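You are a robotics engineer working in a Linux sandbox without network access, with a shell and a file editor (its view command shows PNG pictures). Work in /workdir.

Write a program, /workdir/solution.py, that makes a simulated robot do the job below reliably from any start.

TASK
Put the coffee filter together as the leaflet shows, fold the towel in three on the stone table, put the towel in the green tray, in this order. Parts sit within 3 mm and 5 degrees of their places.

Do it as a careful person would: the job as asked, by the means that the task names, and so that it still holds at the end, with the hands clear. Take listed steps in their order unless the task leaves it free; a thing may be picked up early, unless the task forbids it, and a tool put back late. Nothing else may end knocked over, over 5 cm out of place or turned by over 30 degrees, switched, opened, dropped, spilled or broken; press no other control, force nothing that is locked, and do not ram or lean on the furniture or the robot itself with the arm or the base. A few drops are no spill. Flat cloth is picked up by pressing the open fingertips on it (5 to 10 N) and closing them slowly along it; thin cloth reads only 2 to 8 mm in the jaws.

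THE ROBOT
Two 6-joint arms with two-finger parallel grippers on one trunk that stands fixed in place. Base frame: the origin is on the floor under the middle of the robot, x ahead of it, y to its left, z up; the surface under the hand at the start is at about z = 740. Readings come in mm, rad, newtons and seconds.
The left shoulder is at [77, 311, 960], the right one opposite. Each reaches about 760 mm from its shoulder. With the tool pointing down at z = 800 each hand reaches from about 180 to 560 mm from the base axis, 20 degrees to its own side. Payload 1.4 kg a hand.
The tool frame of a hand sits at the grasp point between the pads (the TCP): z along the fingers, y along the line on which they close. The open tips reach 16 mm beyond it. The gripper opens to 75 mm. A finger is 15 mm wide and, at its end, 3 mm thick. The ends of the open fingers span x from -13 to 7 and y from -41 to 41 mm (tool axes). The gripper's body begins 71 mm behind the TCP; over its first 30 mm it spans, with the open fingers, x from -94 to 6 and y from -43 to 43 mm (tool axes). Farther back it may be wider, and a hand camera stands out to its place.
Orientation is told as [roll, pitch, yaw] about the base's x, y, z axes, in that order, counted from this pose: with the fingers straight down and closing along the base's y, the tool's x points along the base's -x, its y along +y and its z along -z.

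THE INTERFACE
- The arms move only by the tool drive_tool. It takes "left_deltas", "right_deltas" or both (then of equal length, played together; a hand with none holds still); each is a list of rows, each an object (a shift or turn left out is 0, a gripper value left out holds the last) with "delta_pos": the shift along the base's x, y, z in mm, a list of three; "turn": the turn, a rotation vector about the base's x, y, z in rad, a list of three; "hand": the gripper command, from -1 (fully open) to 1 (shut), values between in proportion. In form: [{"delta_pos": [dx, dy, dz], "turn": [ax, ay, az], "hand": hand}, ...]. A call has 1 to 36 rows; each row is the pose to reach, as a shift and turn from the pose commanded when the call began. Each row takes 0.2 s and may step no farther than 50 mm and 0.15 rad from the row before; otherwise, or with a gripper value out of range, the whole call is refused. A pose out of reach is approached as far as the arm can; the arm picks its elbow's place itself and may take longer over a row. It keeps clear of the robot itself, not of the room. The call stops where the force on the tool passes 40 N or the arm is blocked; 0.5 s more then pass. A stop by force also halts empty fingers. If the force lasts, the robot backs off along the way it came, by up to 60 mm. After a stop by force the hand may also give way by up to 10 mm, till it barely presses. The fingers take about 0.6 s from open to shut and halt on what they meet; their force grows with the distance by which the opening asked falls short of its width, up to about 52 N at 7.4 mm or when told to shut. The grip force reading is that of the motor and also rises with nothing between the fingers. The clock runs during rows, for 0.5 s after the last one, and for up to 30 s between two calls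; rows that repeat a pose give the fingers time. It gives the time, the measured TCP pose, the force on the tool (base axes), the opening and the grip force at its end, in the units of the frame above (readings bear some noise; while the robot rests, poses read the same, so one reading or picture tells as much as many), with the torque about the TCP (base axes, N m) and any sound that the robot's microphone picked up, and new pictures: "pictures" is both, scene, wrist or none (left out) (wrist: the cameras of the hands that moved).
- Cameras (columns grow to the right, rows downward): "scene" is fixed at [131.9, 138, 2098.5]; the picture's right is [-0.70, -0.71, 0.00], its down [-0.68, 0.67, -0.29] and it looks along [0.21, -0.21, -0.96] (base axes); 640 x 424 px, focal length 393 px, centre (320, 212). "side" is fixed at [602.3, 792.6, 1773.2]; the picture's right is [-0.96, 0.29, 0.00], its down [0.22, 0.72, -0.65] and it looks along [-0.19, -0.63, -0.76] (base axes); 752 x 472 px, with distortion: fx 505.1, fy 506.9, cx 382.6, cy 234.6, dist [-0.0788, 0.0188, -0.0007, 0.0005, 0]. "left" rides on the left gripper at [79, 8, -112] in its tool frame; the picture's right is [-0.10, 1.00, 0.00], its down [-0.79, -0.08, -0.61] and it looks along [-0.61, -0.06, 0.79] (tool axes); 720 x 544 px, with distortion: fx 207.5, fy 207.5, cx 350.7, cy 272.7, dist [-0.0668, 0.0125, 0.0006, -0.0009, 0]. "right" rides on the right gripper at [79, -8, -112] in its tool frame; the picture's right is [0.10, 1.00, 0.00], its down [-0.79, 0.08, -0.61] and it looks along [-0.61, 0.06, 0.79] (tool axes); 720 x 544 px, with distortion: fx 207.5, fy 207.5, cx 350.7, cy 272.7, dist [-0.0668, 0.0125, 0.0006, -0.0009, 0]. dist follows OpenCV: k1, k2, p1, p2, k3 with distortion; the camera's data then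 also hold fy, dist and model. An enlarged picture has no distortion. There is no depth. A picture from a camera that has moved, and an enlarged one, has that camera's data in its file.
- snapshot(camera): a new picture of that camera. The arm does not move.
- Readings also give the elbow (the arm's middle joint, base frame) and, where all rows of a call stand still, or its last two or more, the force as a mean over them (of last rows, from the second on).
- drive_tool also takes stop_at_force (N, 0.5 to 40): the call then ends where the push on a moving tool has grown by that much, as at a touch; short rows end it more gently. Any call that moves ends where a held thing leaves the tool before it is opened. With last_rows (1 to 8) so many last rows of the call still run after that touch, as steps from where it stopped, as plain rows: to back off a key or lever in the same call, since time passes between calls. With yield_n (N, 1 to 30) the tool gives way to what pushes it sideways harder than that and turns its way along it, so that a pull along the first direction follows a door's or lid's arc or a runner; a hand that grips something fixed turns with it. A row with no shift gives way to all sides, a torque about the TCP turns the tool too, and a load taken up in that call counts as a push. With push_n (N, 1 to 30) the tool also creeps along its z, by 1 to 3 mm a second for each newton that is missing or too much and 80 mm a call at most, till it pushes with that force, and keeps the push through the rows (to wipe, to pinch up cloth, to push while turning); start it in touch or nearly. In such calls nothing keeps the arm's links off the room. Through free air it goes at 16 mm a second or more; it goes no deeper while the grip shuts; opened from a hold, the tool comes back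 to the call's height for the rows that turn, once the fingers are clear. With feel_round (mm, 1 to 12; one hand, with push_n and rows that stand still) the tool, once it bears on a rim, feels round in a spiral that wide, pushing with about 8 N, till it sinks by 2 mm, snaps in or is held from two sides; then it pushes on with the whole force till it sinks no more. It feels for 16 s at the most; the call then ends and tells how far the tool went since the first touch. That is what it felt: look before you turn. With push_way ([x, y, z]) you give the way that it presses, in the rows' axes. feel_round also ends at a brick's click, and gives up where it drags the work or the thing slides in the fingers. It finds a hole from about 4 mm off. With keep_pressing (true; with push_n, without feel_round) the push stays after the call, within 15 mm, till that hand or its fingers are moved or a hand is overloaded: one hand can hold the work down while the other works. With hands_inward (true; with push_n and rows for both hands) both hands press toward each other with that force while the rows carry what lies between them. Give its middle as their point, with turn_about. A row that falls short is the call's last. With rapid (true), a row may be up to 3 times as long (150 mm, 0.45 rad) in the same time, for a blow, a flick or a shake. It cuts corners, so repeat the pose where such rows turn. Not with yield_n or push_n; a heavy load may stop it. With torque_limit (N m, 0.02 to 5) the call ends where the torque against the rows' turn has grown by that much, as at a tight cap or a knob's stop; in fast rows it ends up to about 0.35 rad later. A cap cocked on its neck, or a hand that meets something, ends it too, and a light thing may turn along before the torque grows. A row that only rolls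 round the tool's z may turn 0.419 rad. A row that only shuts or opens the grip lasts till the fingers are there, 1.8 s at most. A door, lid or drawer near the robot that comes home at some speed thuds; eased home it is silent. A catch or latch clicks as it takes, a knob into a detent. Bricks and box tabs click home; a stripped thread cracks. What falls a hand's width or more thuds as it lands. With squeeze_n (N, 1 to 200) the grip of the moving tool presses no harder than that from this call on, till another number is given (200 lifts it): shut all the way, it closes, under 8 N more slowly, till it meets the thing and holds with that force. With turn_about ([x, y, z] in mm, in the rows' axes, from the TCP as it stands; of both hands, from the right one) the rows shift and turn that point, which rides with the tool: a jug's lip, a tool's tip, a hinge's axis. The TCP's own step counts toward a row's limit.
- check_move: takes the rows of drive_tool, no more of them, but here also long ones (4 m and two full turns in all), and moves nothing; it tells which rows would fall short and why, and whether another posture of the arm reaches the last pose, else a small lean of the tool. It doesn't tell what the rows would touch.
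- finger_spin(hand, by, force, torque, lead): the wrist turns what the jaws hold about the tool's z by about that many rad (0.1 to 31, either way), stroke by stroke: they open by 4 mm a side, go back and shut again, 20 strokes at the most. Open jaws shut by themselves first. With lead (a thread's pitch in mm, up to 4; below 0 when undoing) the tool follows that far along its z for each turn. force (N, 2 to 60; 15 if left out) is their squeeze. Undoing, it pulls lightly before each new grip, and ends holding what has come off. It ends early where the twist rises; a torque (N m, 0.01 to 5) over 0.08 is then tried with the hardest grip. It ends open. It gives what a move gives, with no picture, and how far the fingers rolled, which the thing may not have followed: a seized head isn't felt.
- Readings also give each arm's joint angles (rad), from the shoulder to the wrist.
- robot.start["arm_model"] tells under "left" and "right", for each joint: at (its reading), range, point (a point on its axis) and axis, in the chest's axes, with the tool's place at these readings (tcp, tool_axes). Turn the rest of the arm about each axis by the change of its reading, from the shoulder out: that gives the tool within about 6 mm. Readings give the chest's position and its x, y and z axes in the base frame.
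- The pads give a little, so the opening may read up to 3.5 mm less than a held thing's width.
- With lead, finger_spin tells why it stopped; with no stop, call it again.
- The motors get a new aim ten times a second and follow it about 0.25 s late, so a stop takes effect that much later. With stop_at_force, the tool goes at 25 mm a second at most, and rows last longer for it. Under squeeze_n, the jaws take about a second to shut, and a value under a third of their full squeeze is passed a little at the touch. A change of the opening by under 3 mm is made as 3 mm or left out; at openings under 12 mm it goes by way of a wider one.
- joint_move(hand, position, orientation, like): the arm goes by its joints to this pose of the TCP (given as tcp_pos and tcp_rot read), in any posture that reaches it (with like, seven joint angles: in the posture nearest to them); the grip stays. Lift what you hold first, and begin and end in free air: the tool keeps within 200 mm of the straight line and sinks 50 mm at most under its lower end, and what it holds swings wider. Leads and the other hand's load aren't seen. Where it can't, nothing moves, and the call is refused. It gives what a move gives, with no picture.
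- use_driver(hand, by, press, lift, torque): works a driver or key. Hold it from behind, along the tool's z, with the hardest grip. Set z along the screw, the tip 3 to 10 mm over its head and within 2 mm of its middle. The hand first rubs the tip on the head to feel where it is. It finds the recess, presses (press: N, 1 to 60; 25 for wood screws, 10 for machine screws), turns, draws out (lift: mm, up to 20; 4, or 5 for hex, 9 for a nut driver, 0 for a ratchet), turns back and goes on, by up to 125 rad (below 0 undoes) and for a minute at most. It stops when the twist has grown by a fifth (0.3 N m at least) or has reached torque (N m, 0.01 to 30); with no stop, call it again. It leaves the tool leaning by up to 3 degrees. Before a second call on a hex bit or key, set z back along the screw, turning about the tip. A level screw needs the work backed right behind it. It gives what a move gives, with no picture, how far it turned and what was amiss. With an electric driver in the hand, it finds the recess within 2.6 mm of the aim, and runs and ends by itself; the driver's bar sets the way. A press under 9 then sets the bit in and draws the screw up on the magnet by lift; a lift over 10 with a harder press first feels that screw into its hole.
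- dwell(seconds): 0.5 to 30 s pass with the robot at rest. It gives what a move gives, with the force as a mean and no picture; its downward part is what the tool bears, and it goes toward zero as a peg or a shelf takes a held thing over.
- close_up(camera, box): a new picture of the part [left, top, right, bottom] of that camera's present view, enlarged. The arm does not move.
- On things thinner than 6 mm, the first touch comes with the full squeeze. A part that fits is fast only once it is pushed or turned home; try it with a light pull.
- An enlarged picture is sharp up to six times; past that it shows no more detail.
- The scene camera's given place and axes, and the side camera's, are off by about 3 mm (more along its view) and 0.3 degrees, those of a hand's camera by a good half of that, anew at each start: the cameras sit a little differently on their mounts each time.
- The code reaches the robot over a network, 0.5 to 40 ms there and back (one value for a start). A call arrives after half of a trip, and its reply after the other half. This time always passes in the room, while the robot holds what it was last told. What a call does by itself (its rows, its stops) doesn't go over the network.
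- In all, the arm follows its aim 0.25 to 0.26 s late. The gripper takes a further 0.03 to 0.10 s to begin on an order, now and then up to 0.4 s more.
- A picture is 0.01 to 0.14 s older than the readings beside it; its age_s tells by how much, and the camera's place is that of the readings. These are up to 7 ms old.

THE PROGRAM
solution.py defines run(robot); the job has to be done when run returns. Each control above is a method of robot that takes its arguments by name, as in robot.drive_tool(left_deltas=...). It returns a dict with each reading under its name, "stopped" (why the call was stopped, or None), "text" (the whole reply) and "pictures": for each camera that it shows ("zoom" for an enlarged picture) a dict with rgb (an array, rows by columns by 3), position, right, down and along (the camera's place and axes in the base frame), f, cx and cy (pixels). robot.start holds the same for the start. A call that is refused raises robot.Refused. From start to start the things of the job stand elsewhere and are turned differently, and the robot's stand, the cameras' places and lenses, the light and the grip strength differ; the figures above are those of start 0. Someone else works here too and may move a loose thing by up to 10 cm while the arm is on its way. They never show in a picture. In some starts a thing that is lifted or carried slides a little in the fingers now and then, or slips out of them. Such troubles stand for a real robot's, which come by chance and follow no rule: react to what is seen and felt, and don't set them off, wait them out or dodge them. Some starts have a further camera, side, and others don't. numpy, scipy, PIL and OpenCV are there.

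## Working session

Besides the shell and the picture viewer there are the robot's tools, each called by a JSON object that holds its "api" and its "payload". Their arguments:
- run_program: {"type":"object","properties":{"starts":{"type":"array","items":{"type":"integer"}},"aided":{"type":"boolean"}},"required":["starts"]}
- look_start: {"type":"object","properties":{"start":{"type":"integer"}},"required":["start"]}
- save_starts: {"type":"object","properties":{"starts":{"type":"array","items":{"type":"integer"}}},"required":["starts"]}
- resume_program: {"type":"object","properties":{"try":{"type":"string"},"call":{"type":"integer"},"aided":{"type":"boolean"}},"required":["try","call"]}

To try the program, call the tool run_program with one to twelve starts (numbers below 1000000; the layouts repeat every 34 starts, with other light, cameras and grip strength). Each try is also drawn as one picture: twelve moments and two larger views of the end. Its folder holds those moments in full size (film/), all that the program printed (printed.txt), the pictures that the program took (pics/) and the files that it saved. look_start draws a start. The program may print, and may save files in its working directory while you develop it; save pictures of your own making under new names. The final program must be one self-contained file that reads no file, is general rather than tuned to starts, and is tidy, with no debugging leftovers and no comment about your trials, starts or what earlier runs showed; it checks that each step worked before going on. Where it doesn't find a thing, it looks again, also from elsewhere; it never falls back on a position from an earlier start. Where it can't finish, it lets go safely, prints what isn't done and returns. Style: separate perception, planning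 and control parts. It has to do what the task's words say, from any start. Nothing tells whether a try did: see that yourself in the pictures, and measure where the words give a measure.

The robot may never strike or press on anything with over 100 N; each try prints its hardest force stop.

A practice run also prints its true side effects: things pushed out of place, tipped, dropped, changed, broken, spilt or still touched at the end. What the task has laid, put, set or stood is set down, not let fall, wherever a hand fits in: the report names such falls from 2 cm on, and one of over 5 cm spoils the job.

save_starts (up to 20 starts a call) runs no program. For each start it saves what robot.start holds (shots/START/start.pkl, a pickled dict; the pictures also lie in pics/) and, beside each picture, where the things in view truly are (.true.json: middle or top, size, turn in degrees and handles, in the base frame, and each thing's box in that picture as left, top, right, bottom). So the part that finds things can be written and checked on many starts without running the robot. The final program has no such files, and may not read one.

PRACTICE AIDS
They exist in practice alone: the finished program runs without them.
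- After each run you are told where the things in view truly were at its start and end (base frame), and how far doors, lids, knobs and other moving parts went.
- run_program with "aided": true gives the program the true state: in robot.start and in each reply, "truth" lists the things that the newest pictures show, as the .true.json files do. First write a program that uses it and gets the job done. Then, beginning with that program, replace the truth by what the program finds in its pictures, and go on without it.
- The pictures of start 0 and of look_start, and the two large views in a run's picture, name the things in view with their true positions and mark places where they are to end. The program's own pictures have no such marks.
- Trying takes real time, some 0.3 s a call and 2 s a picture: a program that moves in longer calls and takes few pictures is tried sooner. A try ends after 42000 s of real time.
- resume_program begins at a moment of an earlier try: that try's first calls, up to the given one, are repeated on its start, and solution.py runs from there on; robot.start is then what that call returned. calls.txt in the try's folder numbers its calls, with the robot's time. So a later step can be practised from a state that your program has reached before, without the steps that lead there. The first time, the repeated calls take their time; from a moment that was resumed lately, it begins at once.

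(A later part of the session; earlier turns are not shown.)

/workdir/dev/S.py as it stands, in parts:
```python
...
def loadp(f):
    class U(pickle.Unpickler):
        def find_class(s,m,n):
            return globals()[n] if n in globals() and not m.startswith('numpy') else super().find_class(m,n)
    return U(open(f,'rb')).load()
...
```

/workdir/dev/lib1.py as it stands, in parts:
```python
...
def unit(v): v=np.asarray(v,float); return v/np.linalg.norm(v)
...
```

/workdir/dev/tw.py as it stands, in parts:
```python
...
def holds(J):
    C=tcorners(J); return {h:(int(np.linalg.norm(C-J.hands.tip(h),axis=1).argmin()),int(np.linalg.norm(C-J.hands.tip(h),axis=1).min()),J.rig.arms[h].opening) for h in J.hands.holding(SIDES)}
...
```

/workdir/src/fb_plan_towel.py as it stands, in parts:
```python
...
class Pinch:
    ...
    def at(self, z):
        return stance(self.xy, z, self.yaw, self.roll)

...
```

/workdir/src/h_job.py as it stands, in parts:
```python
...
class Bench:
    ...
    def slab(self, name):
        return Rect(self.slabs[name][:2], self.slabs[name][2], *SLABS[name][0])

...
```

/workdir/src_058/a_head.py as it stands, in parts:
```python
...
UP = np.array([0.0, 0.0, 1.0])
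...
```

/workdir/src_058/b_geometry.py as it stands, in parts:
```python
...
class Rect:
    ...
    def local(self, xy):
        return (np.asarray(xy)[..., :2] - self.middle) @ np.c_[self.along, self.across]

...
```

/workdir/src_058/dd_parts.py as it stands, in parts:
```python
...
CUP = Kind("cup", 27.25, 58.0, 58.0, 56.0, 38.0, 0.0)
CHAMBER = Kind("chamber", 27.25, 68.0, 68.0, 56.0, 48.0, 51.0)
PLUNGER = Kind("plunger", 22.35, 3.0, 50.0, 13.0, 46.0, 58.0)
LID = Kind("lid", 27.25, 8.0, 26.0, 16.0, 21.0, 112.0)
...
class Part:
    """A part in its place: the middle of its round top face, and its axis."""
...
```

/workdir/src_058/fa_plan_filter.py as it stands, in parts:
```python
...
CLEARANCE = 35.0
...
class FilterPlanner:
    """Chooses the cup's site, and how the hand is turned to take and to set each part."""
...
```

```bash
cd /workdir/dev; cat S.py; cat ../src/dd_parts.py | head -80; cat fl.py
```

```text
# loads the current src modules into one namespace:  from S import *
import glob as _g, json, os, pickle, sys, time, glob
for _f in sorted(_g.glob('/workdir/src/*.py')): exec(compile(open(_f).read(),_f,'exec'),globals())
np.set_printoptions(precision=2,suppress=True,linewidth=170)
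def truth(s):
    th={}
    for f in glob.glob(f'/workdir/shots/{s%34}/pics/*.true.json'):
        for t in json.load(open(f))['things']: th[t['name']]=t
    return th
def start(s): return pickle.load(open(f'/workdir/shots/{s}/start.pkl','rb'))
def loadv(f):
    f=f[:-4] if f.endswith('.png') else f
    j=f+'.json' if os.path.exists(f+'.json') else os.path.join(os.path.dirname(f),'000_'+f.split('_')[-1]+'.json')
    c=json.load(open(j)); c['rgb']=cv2.imread(f+'.png')[:,:,::-1].copy(); return View(c)
def save_montage(ims,cols,W=None,f='/workdir/dev/m.png'):
    if W: ims=[cv2.resize(i,(W,int(i.shape[0]*W/i.shape[1])),interpolation=cv2.INTER_AREA) for i in ims]
    ims=[np.dstack([i]*3) if i.ndim==2 else i for i in ims]
    H=max(i.shape[0] for i in ims); W=max(i.shape[1] for i in ims)
    ims=[np.pad(i,((0,H-i.shape[0]),(0,W-i.shape[1]),(0,0))) for i in ims]; ims+=[ims[0]*0]*(-len(ims)%cols)
    cv2.imwrite(f,np.vstack([np.hstack(ims[i:i+cols]) for i in range(0,len(ims),cols)])[:,:,::-1])
sys.modules['<run_path>']=sys.modules[__name__]
def scatter(x,y,c,title='',W=480):
    im=np.full((W,W,3),255,np.uint8); x,y=np.asarray(x,float),np.asarray(y,float)
    if not len(x): return im
    lo=np.array([x.min(),y.min()]); hi=np.array([x.max(),y.max()])+1e-6; P=lambda a,b:(int(35+(a-lo[0])/(hi[0]-lo[0])*(W-45)),int(W-25-(b-lo[1])/(hi[1]-lo[1])*(W-50)))
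    for k in (0,1):
        st=10**np.floor(np.log10(hi[k]-lo[k])); st=st/5 if (hi[k]-lo[k])/st<2 else st/2 if (hi[k]-lo[k])/st<5 else st
        for t in np.arange(np.ceil(lo[k]/st)*st,hi[k],st):
            a,b=(P(t,lo[1]),P(t,hi[1])) if k==0 else (P(lo[0],t),P(hi[0],t)); cv2.line(im,a,b,(220,220,220)); cv2.putText(im,'%g'%round(t,4),(a[0]-12,W-8) if k==0 else (0,a[1]+4),0,.4,(0,0,0))
    for a,b,k in zip(x,y,np.broadcast_to(c,x.shape)): cv2.circle(im,P(a,b),2,[(0,0,255),(255,0,0),(0,160,0),(0,0,0)][int(k)],-1)
    cv2.putText(im,title,(40,15),0,.5,(0,0,0)); return im
def loadp(f):
    class U(pickle.Unpickler):
        def find_class(s,m,n):
            return globals()[n] if n in globals() and not m.startswith('numpy') else super().find_class(m,n)
    return U(open(f,'rb')).load()
def cloth_of(f):
    v,t,slabs,to,origin,count,col,lane,tag,hid=loadp(f); hid=np.unpackbits(hid)[:count*count].reshape(count,count)>0
    sl={n:Rect(p[:2],p[2],*SLABS[n][0]) for n,p in slabs.items()}; tb=table_frame(sl['tray'],sl['board'])
    c=Cloth(v,origin+count*.75,count*.75,col,lambda xy:(tb.distance(xy)>40)|(sl['board'].distance(xy)<4),lambda xy:cv2.dilate(cv2.resize(hid.astype(np.uint8),xy.shape[:2]),disc(int(os.environ.get('DIL',0))))>0)
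    c.lane,c.C,c.tag,c.view=lane,np.array(t['own_corners'])+to,tag,v; return c


# ======================================================================== perception: the filter's parts

class Kind:
    """A part's measures, from its foot: its round top face, its grip and its seat above the cup's foot."""

    def __init__(self, name, radius, level, height, grip_width, grip_level, seat):
        self.name, self.radius, self.level, self.height = name, radius, level, height
        self.grip_width, self.grip_level, self.seat = grip_width, grip_level, seat


CUP = Kind("cup", 27.25, 58.0, 58.0, 56.0, 38.0, 0.0)
CHAMBER = Kind("chamber", 27.25, 68.0, 68.0, 56.0, 48.0, 51.0)
PLUNGER = Kind("plunger", 22.35, 3.0, 50.0, 13.0, 46.0, 58.0)
LID = Kind("lid", 27.25, 8.0, 26.0, 16.0, 21.0, 112.0)
LID_BY_RIM = Kind("lid", 27.25, 8.0, 26.0, 56.0, 7.0, 112.0)
TUBES, BORE = (CUP, CHAMBER), 25.7


class Part:
    """A part in its place: the middle of its round top face, and its axis."""

    def __init__(self, kind, centre, axis=UP, seen=0.0):
        self.kind, self.centre, self.axis, self.seen = kind, np.array(centre, float), unit(axis), seen

    @property
    def tilt(self):
        return float(np.arccos(np.clip(self.axis[2], -1, 1)))

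    @property
    def lies(self):
        return self.tilt > 1.0

    @property
    def lowest(self):
        return self.point(0)[2] - 24 * np.sin(self.tilt)

    def point(self, level):
        return self.centre + (level - self.kind.level) * self.axis

    def spokes(self, eye, angles):
        """Directions square to the axis, at these angles from the one that faces an eye."""
        aside = unit(np.cross(self.axis, eye - self.centre))
        return np.multiply.outer(np.cos(angles), np.cross(aside, self.axis)) + np.multiply.outer(np.sin(angles), aside)

    def moved(self, turn, shift):
        return Part(self.kind, turn @ self.centre + shift, turn @ self.axis, self.seen)

    def post(self):
        """An upright cylinder round the part: x, y, radius and top."""
        kind, slant = self.kind, np.sin(self.tilt)
        radius = np.hypot(kind.radius, kind.height / 2) if self.lies else kind.radius + slant * kind.height / 2
        x, y, z = self.point(kind.height / 2)
        return x, y, radius, z + abs(self.axis[2]) * kind.height / 2 + slant * kind.radius

    def shines_on(self, eye, ray):
        """Whether its round top face, or its flank if it lies, is what shows on a ray."""
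        middle = self.point(self.kind.height / 2) if self.lies else self.centre
        return norm(np.cross(middle - eye, ray)) < (32 if self.lies else 22)


class Sight:
    """A picture of steel parts. Their tops mirror the bluish ceiling, and the tubes are dark inside."""

    def __init__(self, view, table):
        colours = Colours(view, table, 1.0)
        self.view = view
        self.shine = np.clip((colours.blue - colours.red) / 0.15, -0.3, 1.5) * (1 - colours.tray)
        self.dark = -np.log(colours.relative.mean(axis=-1) + 0.03) / 2

    def shine_at(self, points):
        return np.clip(1.5 * sample(self.shine, self.view.project(points)), 0, 1)

    def shine_map(self, grid, z):
        return np.clip(1.5 * sample(self.shine, grid.pixels(self.view, z)), 0, 1)

    def discs(self, middle, half, table):
        """The rays from the camera to the round steel faces on the table round a place, the clearest first."""
        grid = Grid(middle, half, 2.0)
TN={'cup':'plain filter cup','chamber':'pierced filter chamber','plunger':'filter plunger','lid':'filter lid'}
_track=Sight.track; FD={'ims':{},'J':None}
def track(self,guess,*a,**kw):
    p=_track(self,guess,*a,**kw); J=FD['J']; spy=J.rig.robot; n=spy.n; view=self.view
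    if n not in FD['ims']: FD['ims']={n:np.clip(view.rgb*1.4,0,255).astype(np.uint8),'k':0}; FD['rec']=[]
    im=FD['ims'][n]; k=FD['ims']['k']; FD['ims']['k']+=1
    for q,col in ((guess,(255,255,0)),(p,(0,255,0) if p.seen>.3 else (255,0,0))):
        R=turn_onto(UP,q.axis)
        for u in view.project(q.centre+at(heading(np.arange(0,6.28,.2))*q.kind.radius,0)@R.T): cv2.circle(im,(int(u[0]),int(u[1])),2,col,-1)
    cv2.putText(im,'%d #%d %s %.2f t%.1f'%(start_no(),n,p.kind.name,p.seen,np.degrees(p.tilt)),(5,58+28*k),0,.9,(255,255,255),2); cv2.imwrite('p_%03d.jpg'%n,im[...,::-1])
    t=spy.truth.get(TN[p.kind.name]); e=p.point(p.kind.height/2)-t['centre']-toff(J.bench) if t else None
    if p.seen>.25 or a[0]<10: print('TRACK #%d'%n,p.kind.name,'seen %.2f'%p.seen,'moved',p.centre-guess.centre,'tilt %.1f/%s'%(np.degrees(p.tilt),t and t['tilt']),'err',e)
    FD['rec'].append((guess,a,p))
    if FD.get('save'): pickle.dump((view,J.bench.table_colours[J.side],FD['rec'],dict(spy.truth),toff(J.bench),J.arm.pose),open('p_%03d.pkl'%n,'wb'))
    return p
Sight.track=track
def note(J,tag,x=0,side=False):
    T=J.rig.robot.truth
    if not T: return
    c=np.array(T[TN['cup']]['centre']); 
    if side: side_view(J.rig.robot,c+[0,0,60],70); cv2.imwrite('s_%03d.png'%J.rig.robot.n,J.rig.robot.last['pictures']['zoom']['rgb'][...,::-1])
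    else: J.rig.robot.snapshot(camera=J.side)
    c=np.array(T[TN['cup']]['centre'])
    print('NOTE #%d'%J.rig.robot.n,tag,np.round(x,1),{n[:3]:((np.array(T[TN[n]]['centre'])-c).astype(int).tolist(),T[TN[n]]['tilt']) for n in TN if n!='cup' and TN[n] in T and norm((np.array(T[TN[n]]['centre'])-c)[:2])<30},'cup',c,T[TN['cup']]['tilt'])
def logged(cls,name):
    f=getattr(cls,name)
    def g(s,*a,**k):
        r=f(s,*a,**k); print('STEP',name,[getattr(getattr(x,'kind',x),'name','') for x in a[:1]],r if isinstance(r,(bool,np.bool_)) else '','built',s.built,[k.name for k in s.loose]); return r
    setattr(cls,name,g)
for _n in ('survey','add','relocate','leave','in_place','stand_up'): logged(FilterJob,_n)
_knob=Sight.shows_knob
def shows_knob(self,p):
    r=_knob(self,p); n=FD['J'].rig.robot.n; pickle.dump((self.view,FD['J'].bench.table_colours[FD['J'].side],p),open('k_%03d.pkl'%n,'wb')); print('STEP knob',r); return r
Sight.shows_knob=shows_knob
_kc=Sight.knob_contrast
def knob_contrast(self,p):
    r=_kc(self,p); print('STEP lidknob %.2f'%r); return r
Sight.knob_contrast=knob_contrast
_firm=is_firm
def is_firm(h):
    print('FIRM',h.kind.name,'%.1f'%((PAD-h.point(h.kind.grip_level))@h.axis),'seen %.2f'%h.seen); return _firm(h)
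for _n in ('slip_on','lower_into'):
    def _w(f,n=_n):
        def g(J,*a):
            h,u=f(J,*a)
            note(J,n,-99 if h is None or u is None else (J.placed(h).point(0)-u.point(h.kind.seat-u.kind.seat))); return h,u
        return g
    setattr(FilterJob,_n,_w(getattr(FilterJob,_n)))
_lt=lying_tube
def lying_tube(kind,sights,middle,ground):
    p=_lt(kind,sights,middle,ground); J=FD['J']; t=J.rig.robot.truth.get(TN[kind.name]); n=J.rig.robot.n
    print('LYING #%d'%n,kind.name,len(sights),'seen %.2f'%p.seen,'at',p.point(kind.height/2),'axis',p.axis,'err',t and p.point(kind.height/2)-t['centre']-toff(J.bench),t and t['tilt'])
    pickle.dump(([s.view for s in sights],middle,ground,J.bench.table_colours[J.side],dict(J.rig.robot.truth),toff(J.bench)),open('ly_%03d.pkl'%n,'wb')); return p
_grip,_rel=FilterJob.grip,FilterJob.release
def snap(J,tag):
    side_view(J.rig.robot,J.pad(),110); im=J.rig.robot.last['pictures']['zoom']['rgb']; w=im.shape[1]; im=np.clip(cv2.resize(im[:,w//2-236:w//2+236],(441,441))*1.3,0,255).astype(np.uint8)
    cv2.putText(im,'%d #%d %s'%(start_no(),J.rig.robot.n,tag),(4,432),0,.8,(255,255,255),2); cv2.imwrite('top_%03d.png'%J.rig.robot.n,im[...,::-1])
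def dev_grip(J,part,a):
    h=_grip(J,part,a)
    if part.lies: print('RIGHT take',np.round(angles_of(J.arm.aim[1]),2),'op',J.arm.opening); snap(J,'took')
    return h
def dev_rel(J,kind):
    up=sys._getframe(1).f_code.co_name=='stand_up'
    if up: print('RIGHT give',np.round(angles_of(J.arm.aim[1]),2),'op',J.arm.opening,J.rig.stopped); snap(J,'set')
    _rel(J,kind)
    if up: J.rig.robot.snapshot(camera=J.side); print('RIGHT then',J.rig.robot.truth[TN[kind.name]]['tilt'])
FilterJob.grip,FilterJob.release=dev_grip,dev_rel
_ul=upturned_lid
def upturned_lid(sights,middle,ground):
    p=_ul(sights,middle,ground); J=FD['J']; t=J.rig.robot.truth.get(TN['lid']); n=J.rig.robot.n
    print('LYING #%d'%n,'lid',len(sights),'seen %.2f'%p.seen,'at',p.point(13),'axis',p.axis,'err',t and p.point(13)-t['centre']-toff(J.bench),t and t['tilt']); return p
```

```bash
cd /workdir; cat src/g_control.py
```

```text
# ======================================================================== control

class Arm:
    """One arm: its readings, its true pose and an estimate of the pose last commanded."""

    FRICTION = np.array([0.0015, 0.005, 0.003, 0.013, 0.011, 0.013])

    def __init__(self, side, start):
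        self.side, self.sign = side, 1.0 if side == "left" else -1.0
        self.kinematics = Kinematics(start["arm_model"][side], start["chest position"], start["chest axes"])
        self.errors = ArmErrors(self.kinematics)
        self.lean, self.lead, self.unsure = np.zeros(6), np.zeros(6), True
        self.read(start)
        self.aim = self.pose

    def read(self, reply):
        self.joints = np.array(reply[self.side + "_joint angles"], float)[Kinematics.JOINTS]
        self.read_pose = (np.array(reply[self.side + "_tcp_pos"], float), attitude(*reply[self.side + "_tcp_rot"]))
        self.opening = float(reply[self.side + "_opening"])
        self.force = np.array(reply[self.side + "_contact_force"], float)

    @property
    def angles(self):
        return self.joints + self.errors.shift(self.joints, self.lean)

    @property
    def pose(self):
        return self.kinematics.forward(self.angles)

    def reaches(self, position, axes, margin=0.08):
        """For each pose, whether all joints keep this margin to the ends of their ranges."""
        q = self.kinematics.inverse(position, axes) - self.errors.values[:6]
        low, high = self.kinematics.limits.T
        bent = q[..., 2] > self.kinematics.straight_elbow + 0.2 + 2.5 * margin
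        return bent & np.all((q > low + margin) & (q < high - margin), axis=-1)

    def angles_for(self, position, axes):
        """The true joint angles for a pose, with the fingers leaning outward where only that reaches."""
        hinge = at(-left_of(heading(self.kinematics.bearing(position))), 0)
        choices = Rotation.from_rotvec(np.arange(0.0, 1.0, 0.02)[:, None] * hinge).as_matrix() @ axes
        good = self.reaches(position, choices, 0.0)
        if not good.any():
            raise Failure(f"the {self.side} hand cannot reach {np.round(position).tolist()}")
        return self.kinematics.inverse(position, choices[good.argmax()])

    def reading_for(self, angles, lean):
        return angles - self.errors.shift(angles - self.errors.values[:6], lean)

    def least_tilt(self, point, yaw, own=np.zeros(3), margin=0.08):
        """The least outward tilt at which the tool's point own reaches each point; inf if none does."""
        tilts = np.arange(0.0, 1.55, 0.05)
        axes = attitude(0.0, -tilts, np.asarray(yaw)[..., None])
        good = self.reaches(np.asarray(point)[..., None, :] - axes @ own, axes, margin)
        return np.where(good.any(-1), tilts[good.argmax(-1)], np.inf)

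    def commands(self, path, reversal):
        """Joint commands along a path, each led by the friction that the joint will meet."""
        q, lean, lead, plan = self.angles, self.lean, self.lead, []
        for position, axes, _ in path:
            goal = self.angles_for(position, axes)
            new_lean = np.clip(lean + (goal - q) / (0.001 + 0.15 * self.FRICTION), -1, 1)
            lead = lead + reversal * (new_lean - lean) * self.FRICTION
            q, lean = goal, new_lean
            plan.append((self.reading_for(goal, lean) + lead, lean))
        return plan

    def arrived(self, command, lean, moved, plain):
        """Update the friction estimate after a call that ended at this command."""
        expected = lean * self.FRICTION
        surprise = command - self.joints - expected
        odd = not plain or np.any(abs(surprise) > 0.02 + self.FRICTION)
        self.lean = lean
        self.lead = expected if odd or self.unsure else expected + np.where(moved, 0.5, 1.0) * surprise
        self.unsure = odd


def line(start, position=None, axes=None, opening=None, step=40.0, count=None):
    """Waypoints (position, axes, opening) on the straight way from start."""
    position = start[0] if position is None else np.asarray(position, float)
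    turn = np.zeros(3) if axes is None else rotvec(axes @ start[1].T)
    count = count or int(max(1, np.ceil(norm(position - start[0]) / step), np.ceil(norm(turn) / 0.12)))
    return [(start[0] + (position - start[0]) * i / count, rotation(turn * i / count) @ start[1], opening)
            for i in range(1, count + 1)]


def through(start, poses, step=40.0):
    """Waypoints from start through poses given as (position, axes) or (position, axes, opening)."""
    path = []
    for pose in poses:
        path += line(path[-1] if path else start, *pose, step=step)
    return path


def grip_command(opening):
    return float(np.clip(1 - 2 * opening / FULL_OPENING, -1, 1))


class Rig:
    """The robot's arms and cameras, in true poses."""

    def __init__(self, robot):
        self.robot = robot
        self.arms = {side: Arm(side, robot.start) for side in SIDES}
        self.scene_error = np.zeros(6)
        self.lenses = {name: View(robot.start["pictures"][name]) for name in SIDES + ("scene",)}
        for side, arm in self.arms.items():
            position, axes = arm.read_pose
            self.lenses[side] = self.lenses[side].moved(axes.T, -axes.T @ position)
        self.stopped, self.cut_short, self.still, self.time = None, False, True, 0.0

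    def take(self, reply):
        for arm in self.arms.values():
            arm.read(reply)
        self.cut_short = bool(reply["stopped"]) or "stopped in row" in reply["text"]
        self.stopped, self.still, self.time = reply["stopped"], False, reply["time_s"]

    def rest(self):
        """Let the arms come to rest, so that a picture fits the readings."""
        if not self.still:
            self.take(self.robot.dwell(seconds=0.5))
            self.still = True

    @staticmethod
    def rows(arm, commands, openings):
        p0, r0 = arm.kinematics.forward(arm.joints + arm.lead)
        rows = []
        for command, opening in zip(commands, openings):
            position, axes = arm.kinematics.forward(command)
            rows.append({"delta_pos": (position - p0).tolist(), "turn": rotvec(axes @ r0.T).tolist()})
            if opening is not None:
                rows[-1]["hand"] = grip_command(opening)
        return rows

    def divided(self, plans):
        """Each arm's rows (command, lean, opening), with the steps that are too long divided."""
        plans = {side: [(self.arms[side].joints + self.arms[side].lead, None, None)] + plan
                 for side, plan in plans.items()}
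        sizes = []
        for side, plan in plans.items():
            poses = [self.arms[side].kinematics.forward(entry[0]) for entry in plan]
            sizes.append([max(norm(p1 - p0) / 49, norm(rotvec(r1 @ r0.T)) / 0.147)
                          for (p0, r0), (p1, r1) in zip(poses, poses[1:])])
        parts = [1 if size < 1 else int(np.ceil(1.2 * size)) for size in np.max(sizes, axis=0)]
        return {side: [(a[0] + (b[0] - a[0]) * (k + 1) / n, b[1], b[2])
                       for a, b, n in zip(plan, plan[1:], parts) for k in range(n)] for side, plan in plans.items()}

    def play(self, paths, reversal=1.0, **options):
        """Move the hands together along paths of equal length; tells whether they got to the ends."""
        plans = {side: [(*entry, point[2]) for entry, point in zip(self.arms[side].commands(path, reversal), path)]
                 for side, path in paths.items()}
        whole = True
        while whole and any(plans.values()):
            plans = self.divided(plans)
            count = max(map(len, plans.values()))
            size = int(np.ceil(count / np.ceil(count / 36)))
            whole = self.play_rows({side: plan[:size] for side, plan in plans.items()}, options)
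            plans = {side: plan[size:] for side, plan in plans.items()}
        for side, path in paths.items():
            self.arms[side].aim = path[-1][:2] if whole else self.arms[side].pose
        return whole

    def play_rows(self, plans, options):
        before, whole = {side: self.arms[side].joints for side in plans}, True
        self.drive({side: self.rows(self.arms[side], [row[0] for row in plan], [row[2] for row in plan])
                    for side, plan in plans.items()}, options)
        for side, plan in plans.items():
            arm = self.arms[side]
            short = self.cut_short or norm(arm.kinematics.forward(plan[-1][0])[0] - arm.read_pose[0]) > 25
            command, lean, _ = min(plan, key=lambda row: norm(row[0] - arm.joints)) if short else plan[-1]
            arm.arrived(command, lean, abs(arm.joints - before[side]) > 0.003, not short)
            whole &= not short
        return whole

    def drive(self, rows, options):
        try:
            self.take(self.robot.drive_tool(**{side + "_deltas": rows[side] for side in rows}, **options))
        except self.robot.Refused as refusal:
            raise Failure(f"a move was refused ({refusal})") from refusal

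    def move(self, side, position=None, axes=None, opening=None, step=40.0, **options):
        return self.play({side: line(self.arms[side].aim, position, axes, opening, step)}, **options)

    def move_all(self, poses, step=40.0, **options):
        """Take several hands through their poses, in step with each other from pose to pose."""
        paths = {side: [] for side in poses}
        for goals in zip(*poses.values()):
            starts = {side: paths[side][-1] if paths[side] else self.arms[side].aim for side in poses}
            count = max(len(line(starts[side], *goal, step=step)) for side, goal in zip(poses, goals))
            for side, goal in zip(poses, goals):
                paths[side] += line(starts[side], *goal, count=count)
        return self.play(paths, **options)

    def settle(self, poses, tolerance=1.5, tries=3):
        """Work off what friction has left between the hands and their poses."""
        for _ in range(tries):
            paths = {}
            for side, (position, axes) in poses.items():
                p, r = self.arms[side].pose
                if norm(p - position) > tolerance or norm(rotvec(r @ axes.T)) > 0.012 * tolerance:
                    self.arms[side].unsure = True
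                    self.arms[side].lead = self.arms[side].lean * Arm.FRICTION
                    paths[side] = line((p, r), position, axes, step=15.0)
            if not paths:
                break
            self.play(paths, reversal=0.75)

    def shift(self, side, way, **options):
        """Move a hand by this much from where it truly is, without turning it."""
        start = self.arms[side].pose
        return self.play({side: line(start, start[0] + way, step=10.0)}, **options)

    def nudge(self, side, own, goal, tolerance, tries=4):
        """Bring the tool's point own to the goal with the three stiff joints alone."""
        arm = self.arms[side]
        for attempt in range(tries):
            self.rest()
            position, axes, points, hinges = arm.kinematics.chain(arm.angles)
            point = position + axes @ own
            if norm((goal - point) * [1, 1, 0.6]) < tolerance:
                break
            step = np.linalg.solve(np.cross(hinges[:3], point - points[:3]).T, goal - point)
            self.play({side: [(*arm.kinematics.forward(arm.angles + np.r_[step, 0, 0, 0]), None)]},
                      reversal=0.7 if attempt == 0 else 0.35)

    def stand(self, openings, shifts=None, **options):
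        """Work the fingers through these openings (None holds), with no step of the arms but these small shifts."""
        rows = {side: [{} if w is None else {"hand": grip_command(w)} for w in widths]
                for side, widths in openings.items()}
        for side in shifts or ():
            for row, shift in zip(rows[side], shifts[side]):
                row["delta_pos"] = shift.tolist()
        self.drive(rows, options)
        if "push_n" in options:
            for side in openings:
                arm = self.arms[side]
                arm.aim, arm.unsure = arm.pose, True

    def is_clear(self, paths):
        """Whether the robot itself finds these paths free and in reach."""
        rows = {}
        for side, path in paths.items():
            arm = self.arms[side]
            commands = [command for command, _ in arm.commands(path[::-1][::1 + len(path) // 36][::-1], 0.0)]
            rows[side + "_deltas"] = self.rows(arm, commands, [None] * len(commands))
        try:
            return "short" not in self.robot.check_move(**rows)["text"]
        except self.robot.Refused:
            return False

    def true_view(self, camera, view):
        if camera == "scene":
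            return correct_scene(view, self.scene_error)
        arm = self.arms[camera]
        return arm.errors.correct(view, arm.joints, arm.lean)

    def lens(self, camera):
        """A camera as it now truly stands, without a new picture."""
        if camera == "scene":
            return self.true_view(camera, self.lenses[camera])
        position, axes = self.arms[camera].read_pose
        return self.true_view(camera, self.lenses[camera].moved(axes, position))

    def raw_picture(self, camera):
        self.rest()
        return View(self.robot.snapshot(camera=camera)["pictures"][camera])

    def picture(self, camera):
        return self.true_view(camera, self.raw_picture(camera))

    def close_up(self, camera, points):
        """An enlarged picture that holds these points, as far as the camera sees them."""
        self.rest()
        lens = self.lens(camera)
        pixels = np.clip(lens.project(points), 0, lens.size)
        low, high = pixels.min(0), pixels.max(0)
        half = lens.size * np.clip(np.max((high - low) / lens.size), 1 / 6, 0.95) / 2
        middle = np.clip((low + high) / 2, half, lens.size - half)
        box = [int(round(v)) for v in np.r_[middle - half, middle + half]]
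        return self.true_view(camera, View(self.robot.close_up(camera=camera, box=box)["pictures"]["zoom"]))


def around(point, radius):
    """Points that bound a ball."""
    return np.asarray(point, float) + radius * np.r_[np.eye(3), -np.eye(3)]
```

```bash
cd /workdir/dev; cat > t80.py <<'E'
from S import *
B,n,T=loadp('/workdir/runs/059_start66/ck_cal.pkl'); rig=B.rig; rig.is_clear=lambda p:True
TN={CUP:'plain filter cup',CHAMBER:'pierced filter chamber',PLUNGER:'filter plunger',LID:'filter lid'}
for k,n in TN.items(): print(n,T[n]['centre'],T[n]['tilt'],B.slab('board').local(np.array(T[n]['centre'])))
print(B.slab('board').middle,B.slab('board').angle,B.table.angle)
parts={k:Part(k,np.array(T[n]['centre'])+(k.level-k.height/2)*UP) for k,n in TN.items()}
for top in (1.11,1.21,1.31,1.41):
    FilterPlanner.TILTS=np.arange(-0.6,top,0.1)[:,None]
    P=FilterPlanner(B.room,rig.arms)
    for rem in ([],[LID],[CHAMBER],[PLUNGER],[LID,CHAMBER],[LID,CHAMBER,PLUNGER]):
        others=[p for k,p in parts.items() if k is not CUP and k not in rem]
        ax,w=P.holds(parts[CUP],others,CLEARANCE)
        print(top,[k.name for k in rem],[(round(float(P.TILTS[i,0]),1),round(float(P.TURNS[j]),1)) for i,j in np.argwhere(np.isfinite(w))])
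E
python3 t80.py; grep -E '^(STEP|FILTERFAIL|TRACK.*cup)' ../runs/059_start66/log.txt | head -40
```

```text
plain filter cup [718.0, -186.0, 775.0] 15 [142.85  70.82]
pierced filter chamber [506.0, -131.0, 782.0] 0 [-39.91 -49.87]
filter plunger [444.0, -28.0, 770.0] 15 [-157.94  -26.99]
filter lid [596.0, -161.0, 761.0] 0 [42.62 -3.09]
[ 569.77 -127.27] -0.837461879005933 -0.8469468673730738
1.11 [] [(0.8, -0.2), (0.8, 0.0), (0.8, 0.2), (0.9, 0.0), (0.9, 0.2), (0.9, 0.4), (1.0, 0.2), (1.0, 0.4), (1.0, 0.6)]
1.11 ['lid'] [(0.8, -0.2), (0.8, 0.0), (0.8, 0.2), (0.9, -0.4), (0.9, -0.2), (0.9, 0.0), (0.9, 0.2), (0.9, 0.4), (1.0, -0.6), (1.0, -0.4), (1.0, -0.2), (1.0, 0.0), (1.0, 0.2), (1.0, 0.4), (1.0, 0.6)]
1.11 ['chamber'] [(0.8, -0.2), (0.8, 0.0), (0.8, 0.2), (0.9, 0.0), (0.9, 0.2), (0.9, 0.4), (1.0, 0.2), (1.0, 0.4), (1.0, 0.6)]
1.11 ['plunger'] [(0.8, -0.2), (0.8, 0.0), (0.8, 0.2), (0.9, 0.0), (0.9, 0.2), (0.9, 0.4), (1.0, 0.2), (1.0, 0.4), (1.0, 0.6)]
1.11 ['lid', 'chamber'] [(0.8, -0.2), (0.8, 0.0), (0.8, 0.2), (0.9, -0.4), (0.9, -0.2), (0.9, 0.0), (0.9, 0.2), (0.9, 0.4), (1.0, -0.6), (1.0, -0.4), (1.0, -0.2), (1.0, 0.0), (1.0, 0.2), (1.0, 0.4), (1.0, 0.6)]
1.11 ['lid', 'chamber', 'plunger'] [(0.8, -0.2), (0.8, 0.0), (0.8, 0.2), (0.9, -0.4), (0.9, -0.2), (0.9, 0.0), (0.9, 0.2), (0.9, 0.4), (1.0, -0.6), (1.0, -0.4), (1.0, -0.2), (1.0, 0.0), (1.0, 0.2), (1.0, 0.4), (1.0, 0.6)]
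1.21 [] [(0.8, -0.2), (0.8, 0.0), (0.8, 0.2), (0.9, 0.0), (0.9, 0.2), (0.9, 0.4), (1.0, 0.2), (1.0, 0.4), (1.0, 0.6)]
1.21 ['lid'] [(0.8, -0.2), (0.8, 0.0), (0.8, 0.2), (0.9, -0.4), (0.9, -0.2), (0.9, 0.0), (0.9, 0.2), (0.9, 0.4), (1.0, -0.6), (1.0, -0.4), (1.0, -0.2), (1.0, 0.0), (1.0, 0.2), (1.0, 0.4), (1.0, 0.6)]
1.21 ['chamber'] [(0.8, -0.2), (0.8, 0.0), (0.8, 0.2), (0.9, 0.0), (0.9, 0.2), (0.9, 0.4), (1.0, 0.2), (1.0, 0.4), (1.0, 0.6)]
1.21 ['plunger'] [(0.8, -0.2), (0.8, 0.0), (0.8, 0.2), (0.9, 0.0), (0.9, 0.2), (0.9, 0.4), (1.0, 0.2), (1.0, 0.4), (1.0, 0.6)]
1.21 ['lid', 'chamber'] [(0.8, -0.2), (0.8, 0.0), (0.8, 0.2), (0.9, -0.4), (0.9, -0.2), (0.9, 0.0), (0.9, 0.2), (0.9, 0.4), (1.0, -0.6), (1.0, -0.4), (1.0, -0.2), (1.0, 0.0), (1.0, 0.2), (1.0, 0.4), (1.0, 0.6)]
1.21 ['lid', 'chamber', 'plunger'] [(0.8, -0.2), (0.8, 0.0), (0.8, 0.2), (0.9, -0.4), (0.9, -0.2), (0.9, 0.0), (0.9, 0.2), (0.9, 0.4), (1.0, -0.6), (1.0, -0.4), (1.0, -0.2), (1.0, 0.0), (1.0, 0.2), (1.0, 0.4), (1.0, 0.6)]
1.31 [] [(0.8, -0.2), (0.8, 0.0), (0.8, 0.2), (0.9, 0.0), (0.9, 0.2), (0.9, 0.4), (1.0, 0.2), (1.0, 0.4), (1.0, 0.6)]
1.31 ['lid'] [(0.8, -0.2), (0.8, 0.0), (0.8, 0.2), (0.9, -0.4), (0.9, -0.2), (0.9, 0.0), (0.9, 0.2), (0.9, 0.4), (1.0, -0.6), (1.0, -0.4), (1.0, -0.2), (1.0, 0.0), (1.0, 0.2), (1.0, 0.4), (1.0, 0.6)]
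1.31 ['chamber'] [(0.8, -0.2), (0.8, 0.0), (0.8, 0.2), (0.9, 0.0), (0.9, 0.2), (0.9, 0.4), (1.0, 0.2), (1.0, 0.4), (1.0, 0.6)]
1.31 ['plunger'] [(0.8, -0.2), (0.8, 0.0), (0.8, 0.2), (0.9, 0.0), (0.9, 0.2), (0.9, 0.4), (1.0, 0.2), (1.0, 0.4), (1.0, 0.6)]
1.31 ['lid', 'chamber'] [(0.8, -0.2), (0.8, 0.0), (0.8, 0.2), (0.9, -0.4), (0.9, -0.2), (0.9, 0.0), (0.9, 0.2), (0.9, 0.4), (1.0, -0.6), (1.0, -0.4), (1.0, -0.2), (1.0, 0.0), (1.0, 0.2), (1.0, 0.4), (1.0, 0.6)]
1.31 ['lid', 'chamber', 'plunger'] [(0.8, -0.2), (0.8, 0.0), (0.8, 0.2), (0.9, -0.4), (0.9, -0.2), (0.9, 0.0), (0.9, 0.2), (0.9, 0.4), (1.0, -0.6), (1.0, -0.4), (1.0, -0.2), (1.0, 0.0), (1.0, 0.2), (1.0, 0.4), (1.0, 0.6)]
1.41 [] [(0.8, -0.2), (0.8, 0.0), (0.8, 0.2), (0.9, 0.0), (0.9, 0.2), (0.9, 0.4), (1.0, 0.2), (1.0, 0.4), (1.0, 0.6)]
1.41 ['lid'] [(0.8, -0.2), (0.8, 0.0), (0.8, 0.2), (0.9, -0.4), (0.9, -0.2), (0.9, 0.0), (0.9, 0.2), (0.9, 0.4), (1.0, -0.6), (1.0, -0.4), (1.0, -0.2), (1.0, 0.0), (1.0, 0.2), (1.0, 0.4), (1.0, 0.6)]
1.41 ['chamber'] [(0.8, -0.2), (0.8, 0.0), (0.8, 0.2), (0.9, 0.0), (0.9, 0.2), (0.9, 0.4), (1.0, 0.2), (1.0, 0.4), (1.0, 0.6)]
1.41 ['plunger'] [(0.8, -0.2), (0.8, 0.0), (0.8, 0.2), (0.9, 0.0), (0.9, 0.2), (0.9, 0.4), (1.0, 0.2), (1.0, 0.4), (1.0, 0.6)]
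1.41 ['lid', 'chamber'] [(0.8, -0.2), (0.8, 0.0), (0.8, 0.2), (0.9, -0.4), (0.9, -0.2), (0.9, 0.0), (0.9, 0.2), (0.9, 0.4), (1.0, -0.6), (1.0, -0.4), (1.0, -0.2), (1.0, 0.0), (1.0, 0.2), (1.0, 0.4), (1.0, 0.6)]
1.41 ['lid', 'chamber', 'plunger'] [(0.8, -0.2), (0.8, 0.0), (0.8, 0.2), (0.9, -0.4), (0.9, -0.2), (0.9, 0.0), (0.9, 0.2), (0.9, 0.4), (1.0, -0.6), (1.0, -0.4), (1.0, -0.2), (1.0, 0.0), (1.0, 0.2), (1.0, 0.4), (1.0, 0.6)]
TRACK #56 cup seen 0.98 moved [ 2.3 -2.4 14.5] tilt 0.6/15 err [-212.2   54.2   14.5]
TRACK #62 cup seen 0.67 moved [ 1.3  2.4 -0.8] tilt 14.4/15 err [0.  4.7 0.1]
STEP survey []  built 0 ['cup', 'chamber', 'plunger', 'lid']
STEP relocate ['cup'] True built 0 ['cup', 'chamber', 'plunger', 'lid']
TRACK #99 cup seen 0.86 moved [ 2.5 -1.9 14. ] tilt 0.8/15 err [-212.    54.8   14. ]
TRACK #105 cup seen 0.67 moved [ 1.2  2.1 -0.8] tilt 14.5/15 err [-0.2  4.4  0.2]
STEP survey []  built 0 ['cup', 'chamber', 'plunger', 'lid']
TRACK #114 cup seen 0.61 moved [ 3.7 -1.1 11.5] tilt 2.7/15 err [-211.4   56.5   11.5]
TRACK #120 cup seen 0.64 moved [ 1.7  2.1 -0.5] tilt 14.4/15 err [0.3 4.4 0.4]
STEP survey []  built 0 ['cup', 'chamber', 'plunger', 'lid']
```

```bash
cd /workdir/dev; cat > t80.py <<'E'
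from S import *
B,n,T=loadp('/workdir/runs/059_start66/ck_cal.pkl'); rig=B.rig; rig.is_clear=lambda p:True
TN={CUP:'plain filter cup',CHAMBER:'pierced filter chamber',PLUNGER:'filter plunger',LID:'filter lid'}
print(T[TN[CUP]])
bd=B.slab('board')
parts={k:Part(k,np.array(T[n]['centre'])+[0,4.5,0]+(k.level-k.height/2)*UP) for k,n in TN.items()}
ax=unit(at(np.tan(.26)*bd.across,1)); parts[CUP]=Part(CUP,np.array(T[TN[CUP]]['centre'])+[0,4.5,0]+29*ax,ax)
for top in (1.11,1.41):
    FilterPlanner.TILTS=np.arange(-0.6,top,0.1)[:,None]
    P=FilterPlanner(B.room,rig.arms)
    for rem in ([],[LID],[CHAMBER],[LID,CHAMBER]):
        others=[p for k,p in parts.items() if k is not CUP and k not in rem]
        ax,w=P.holds(parts[CUP],others,CLEARANCE)
        print(top,[k.name for k in rem],[(round(float(P.TILTS[i,0]),1),round(float(P.TURNS[j]),1)) for i,j in np.argwhere(np.isfinite(w))])
E
python3 t80.py; grep -vE '^TRACK' ../runs/059_start66/log.txt | sed -n 40,140p | cut -c1-170
```

```text
{'name': 'plain filter cup', 'centre': [718.0, -186.0, 775.0], 'size': [56.0, 56.0, 58.0], 'yaw': 18.0, 'tilt': 15, 'foot_top_z': [738.0, 813.0]}
1.11 [] [(1.1, 0.0), (1.1, 0.2)]
1.11 ['lid'] [(1.1, -0.2), (1.1, 0.0), (1.1, 0.2)]
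1.11 ['chamber'] [(1.1, 0.0), (1.1, 0.2)]
1.11 ['lid', 'chamber'] [(1.1, -0.2), (1.1, 0.0), (1.1, 0.2)]
1.41 [] [(1.1, 0.0), (1.1, 0.2), (1.2, 0.0), (1.2, 0.2), (1.2, 0.4), (1.3, 0.2), (1.3, 0.4), (1.3, 0.6)]
1.41 ['lid'] [(1.1, -0.2), (1.1, 0.0), (1.1, 0.2), (1.2, -0.4), (1.2, -0.2), (1.2, 0.0), (1.2, 0.2), (1.2, 0.4), (1.3, 0.2), (1.3, 0.4), (1.3, 0.6)]
1.41 ['chamber'] [(1.1, 0.0), (1.1, 0.2), (1.2, 0.0), (1.2, 0.2), (1.2, 0.4), (1.3, 0.2), (1.3, 0.4), (1.3, 0.6)]
1.41 ['lid', 'chamber'] [(1.1, -0.2), (1.1, 0.0), (1.1, 0.2), (1.2, -0.4), (1.2, -0.2), (1.2, 0.0), (1.2, 0.2), (1.2, 0.4), (1.3, 0.2), (1.3, 0.4), (1.3, 0.6)]
#88 t=96/91 r[9] [578.6, -157.7, 857.1] F[0.3, -0.8, -1.7] op 37.7 
STEP relocate ['cup'] True built 0 ['cup', 'chamber', 'plunger', 'lid']
#91 t=101/95 r[13] [175.5, -329.7, 1030.1] F[0.7, 0.9, 1.1] op 37.7 
#94 t=105/98 r[11] [564.1, -161.3, 879.7] F[-6.9, -1.4, -0.8] op 74.7 
#97 t=107/100 r[2] [481.5, -139.5, 882.6] F[2.3, 1.1, -0.8] op 74.7 
#100 t=109/102 r[3] [437.7, -42.5, 881.3] F[-5.3, -2.2, -0.6] op 74.7 
#103 t=112/104 r[8] [695.4, -190.9, 876.7] F[-6.4, -3.1, 0.3] op 74.7 
STEP survey []  built 0 ['cup', 'chamber', 'plunger', 'lid']
#106 t=117/109 r[16] [179.4, -329.5, 1031.5] F[-0.5, 0.7, -2.2] op 74.7 
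#109 t=121/111 r[11] [572.3, -160.5, 882.5] F[-3.8, -1.0, 0.3] op 74.7 
#112 t=123/113 r[2] [477.3, -139.0, 880.4] F[3.3, 2.3, 0.1] op 74.7 
#115 t=125/115 r[3] [433.5, -44.6, 884.9] F[-5.0, -2.9, -0.7] op 74.7 
#118 t=129/118 r[8] [703.1, -189.6, 874.9] F[-2.1, -0.8, 1.3] op 74.7 
STEP survey []  built 0 ['cup', 'chamber', 'plunger', 'lid']
EXC Traceback (most recent call last):
  File "solution.py", line 3144, in run
    try: _run(robot)
         ~~~~^^^^^^^
  File "solution.py", line 3134, in run
    F=FilterJob(B); FD['J']=F; F.run(); B.park(); checkpoint(B,B.rig,'filter'); tell(B,'built')
                               ~~~~~^^
  File "solution.py", line 2149, in run
    if self.built < 4 and not self.advance():
                              ~~~~~~~~~~~~^^
  File "solution.py", line 2182, in advance
    self.sited = self.relocate(part, move)
                 ~~~~~~~~~~~~~^^^^^^^^^^^^
  File "solution.py", line 2973, in g
    r=f(s,*a,**k); print('STEP',name,[getattr(getattr(x,'kind',x),'name','') for x in a[:1]],r if isinstance(r,(bool,np.bool_)) else '','built',s.built,[k.name for k in s
  File "solution.py", line 2439, in relocate
    raise Failure("the hand has no room to take a part of the filter")
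<run_path>.Failure: the hand has no room to take a part of the filter
```

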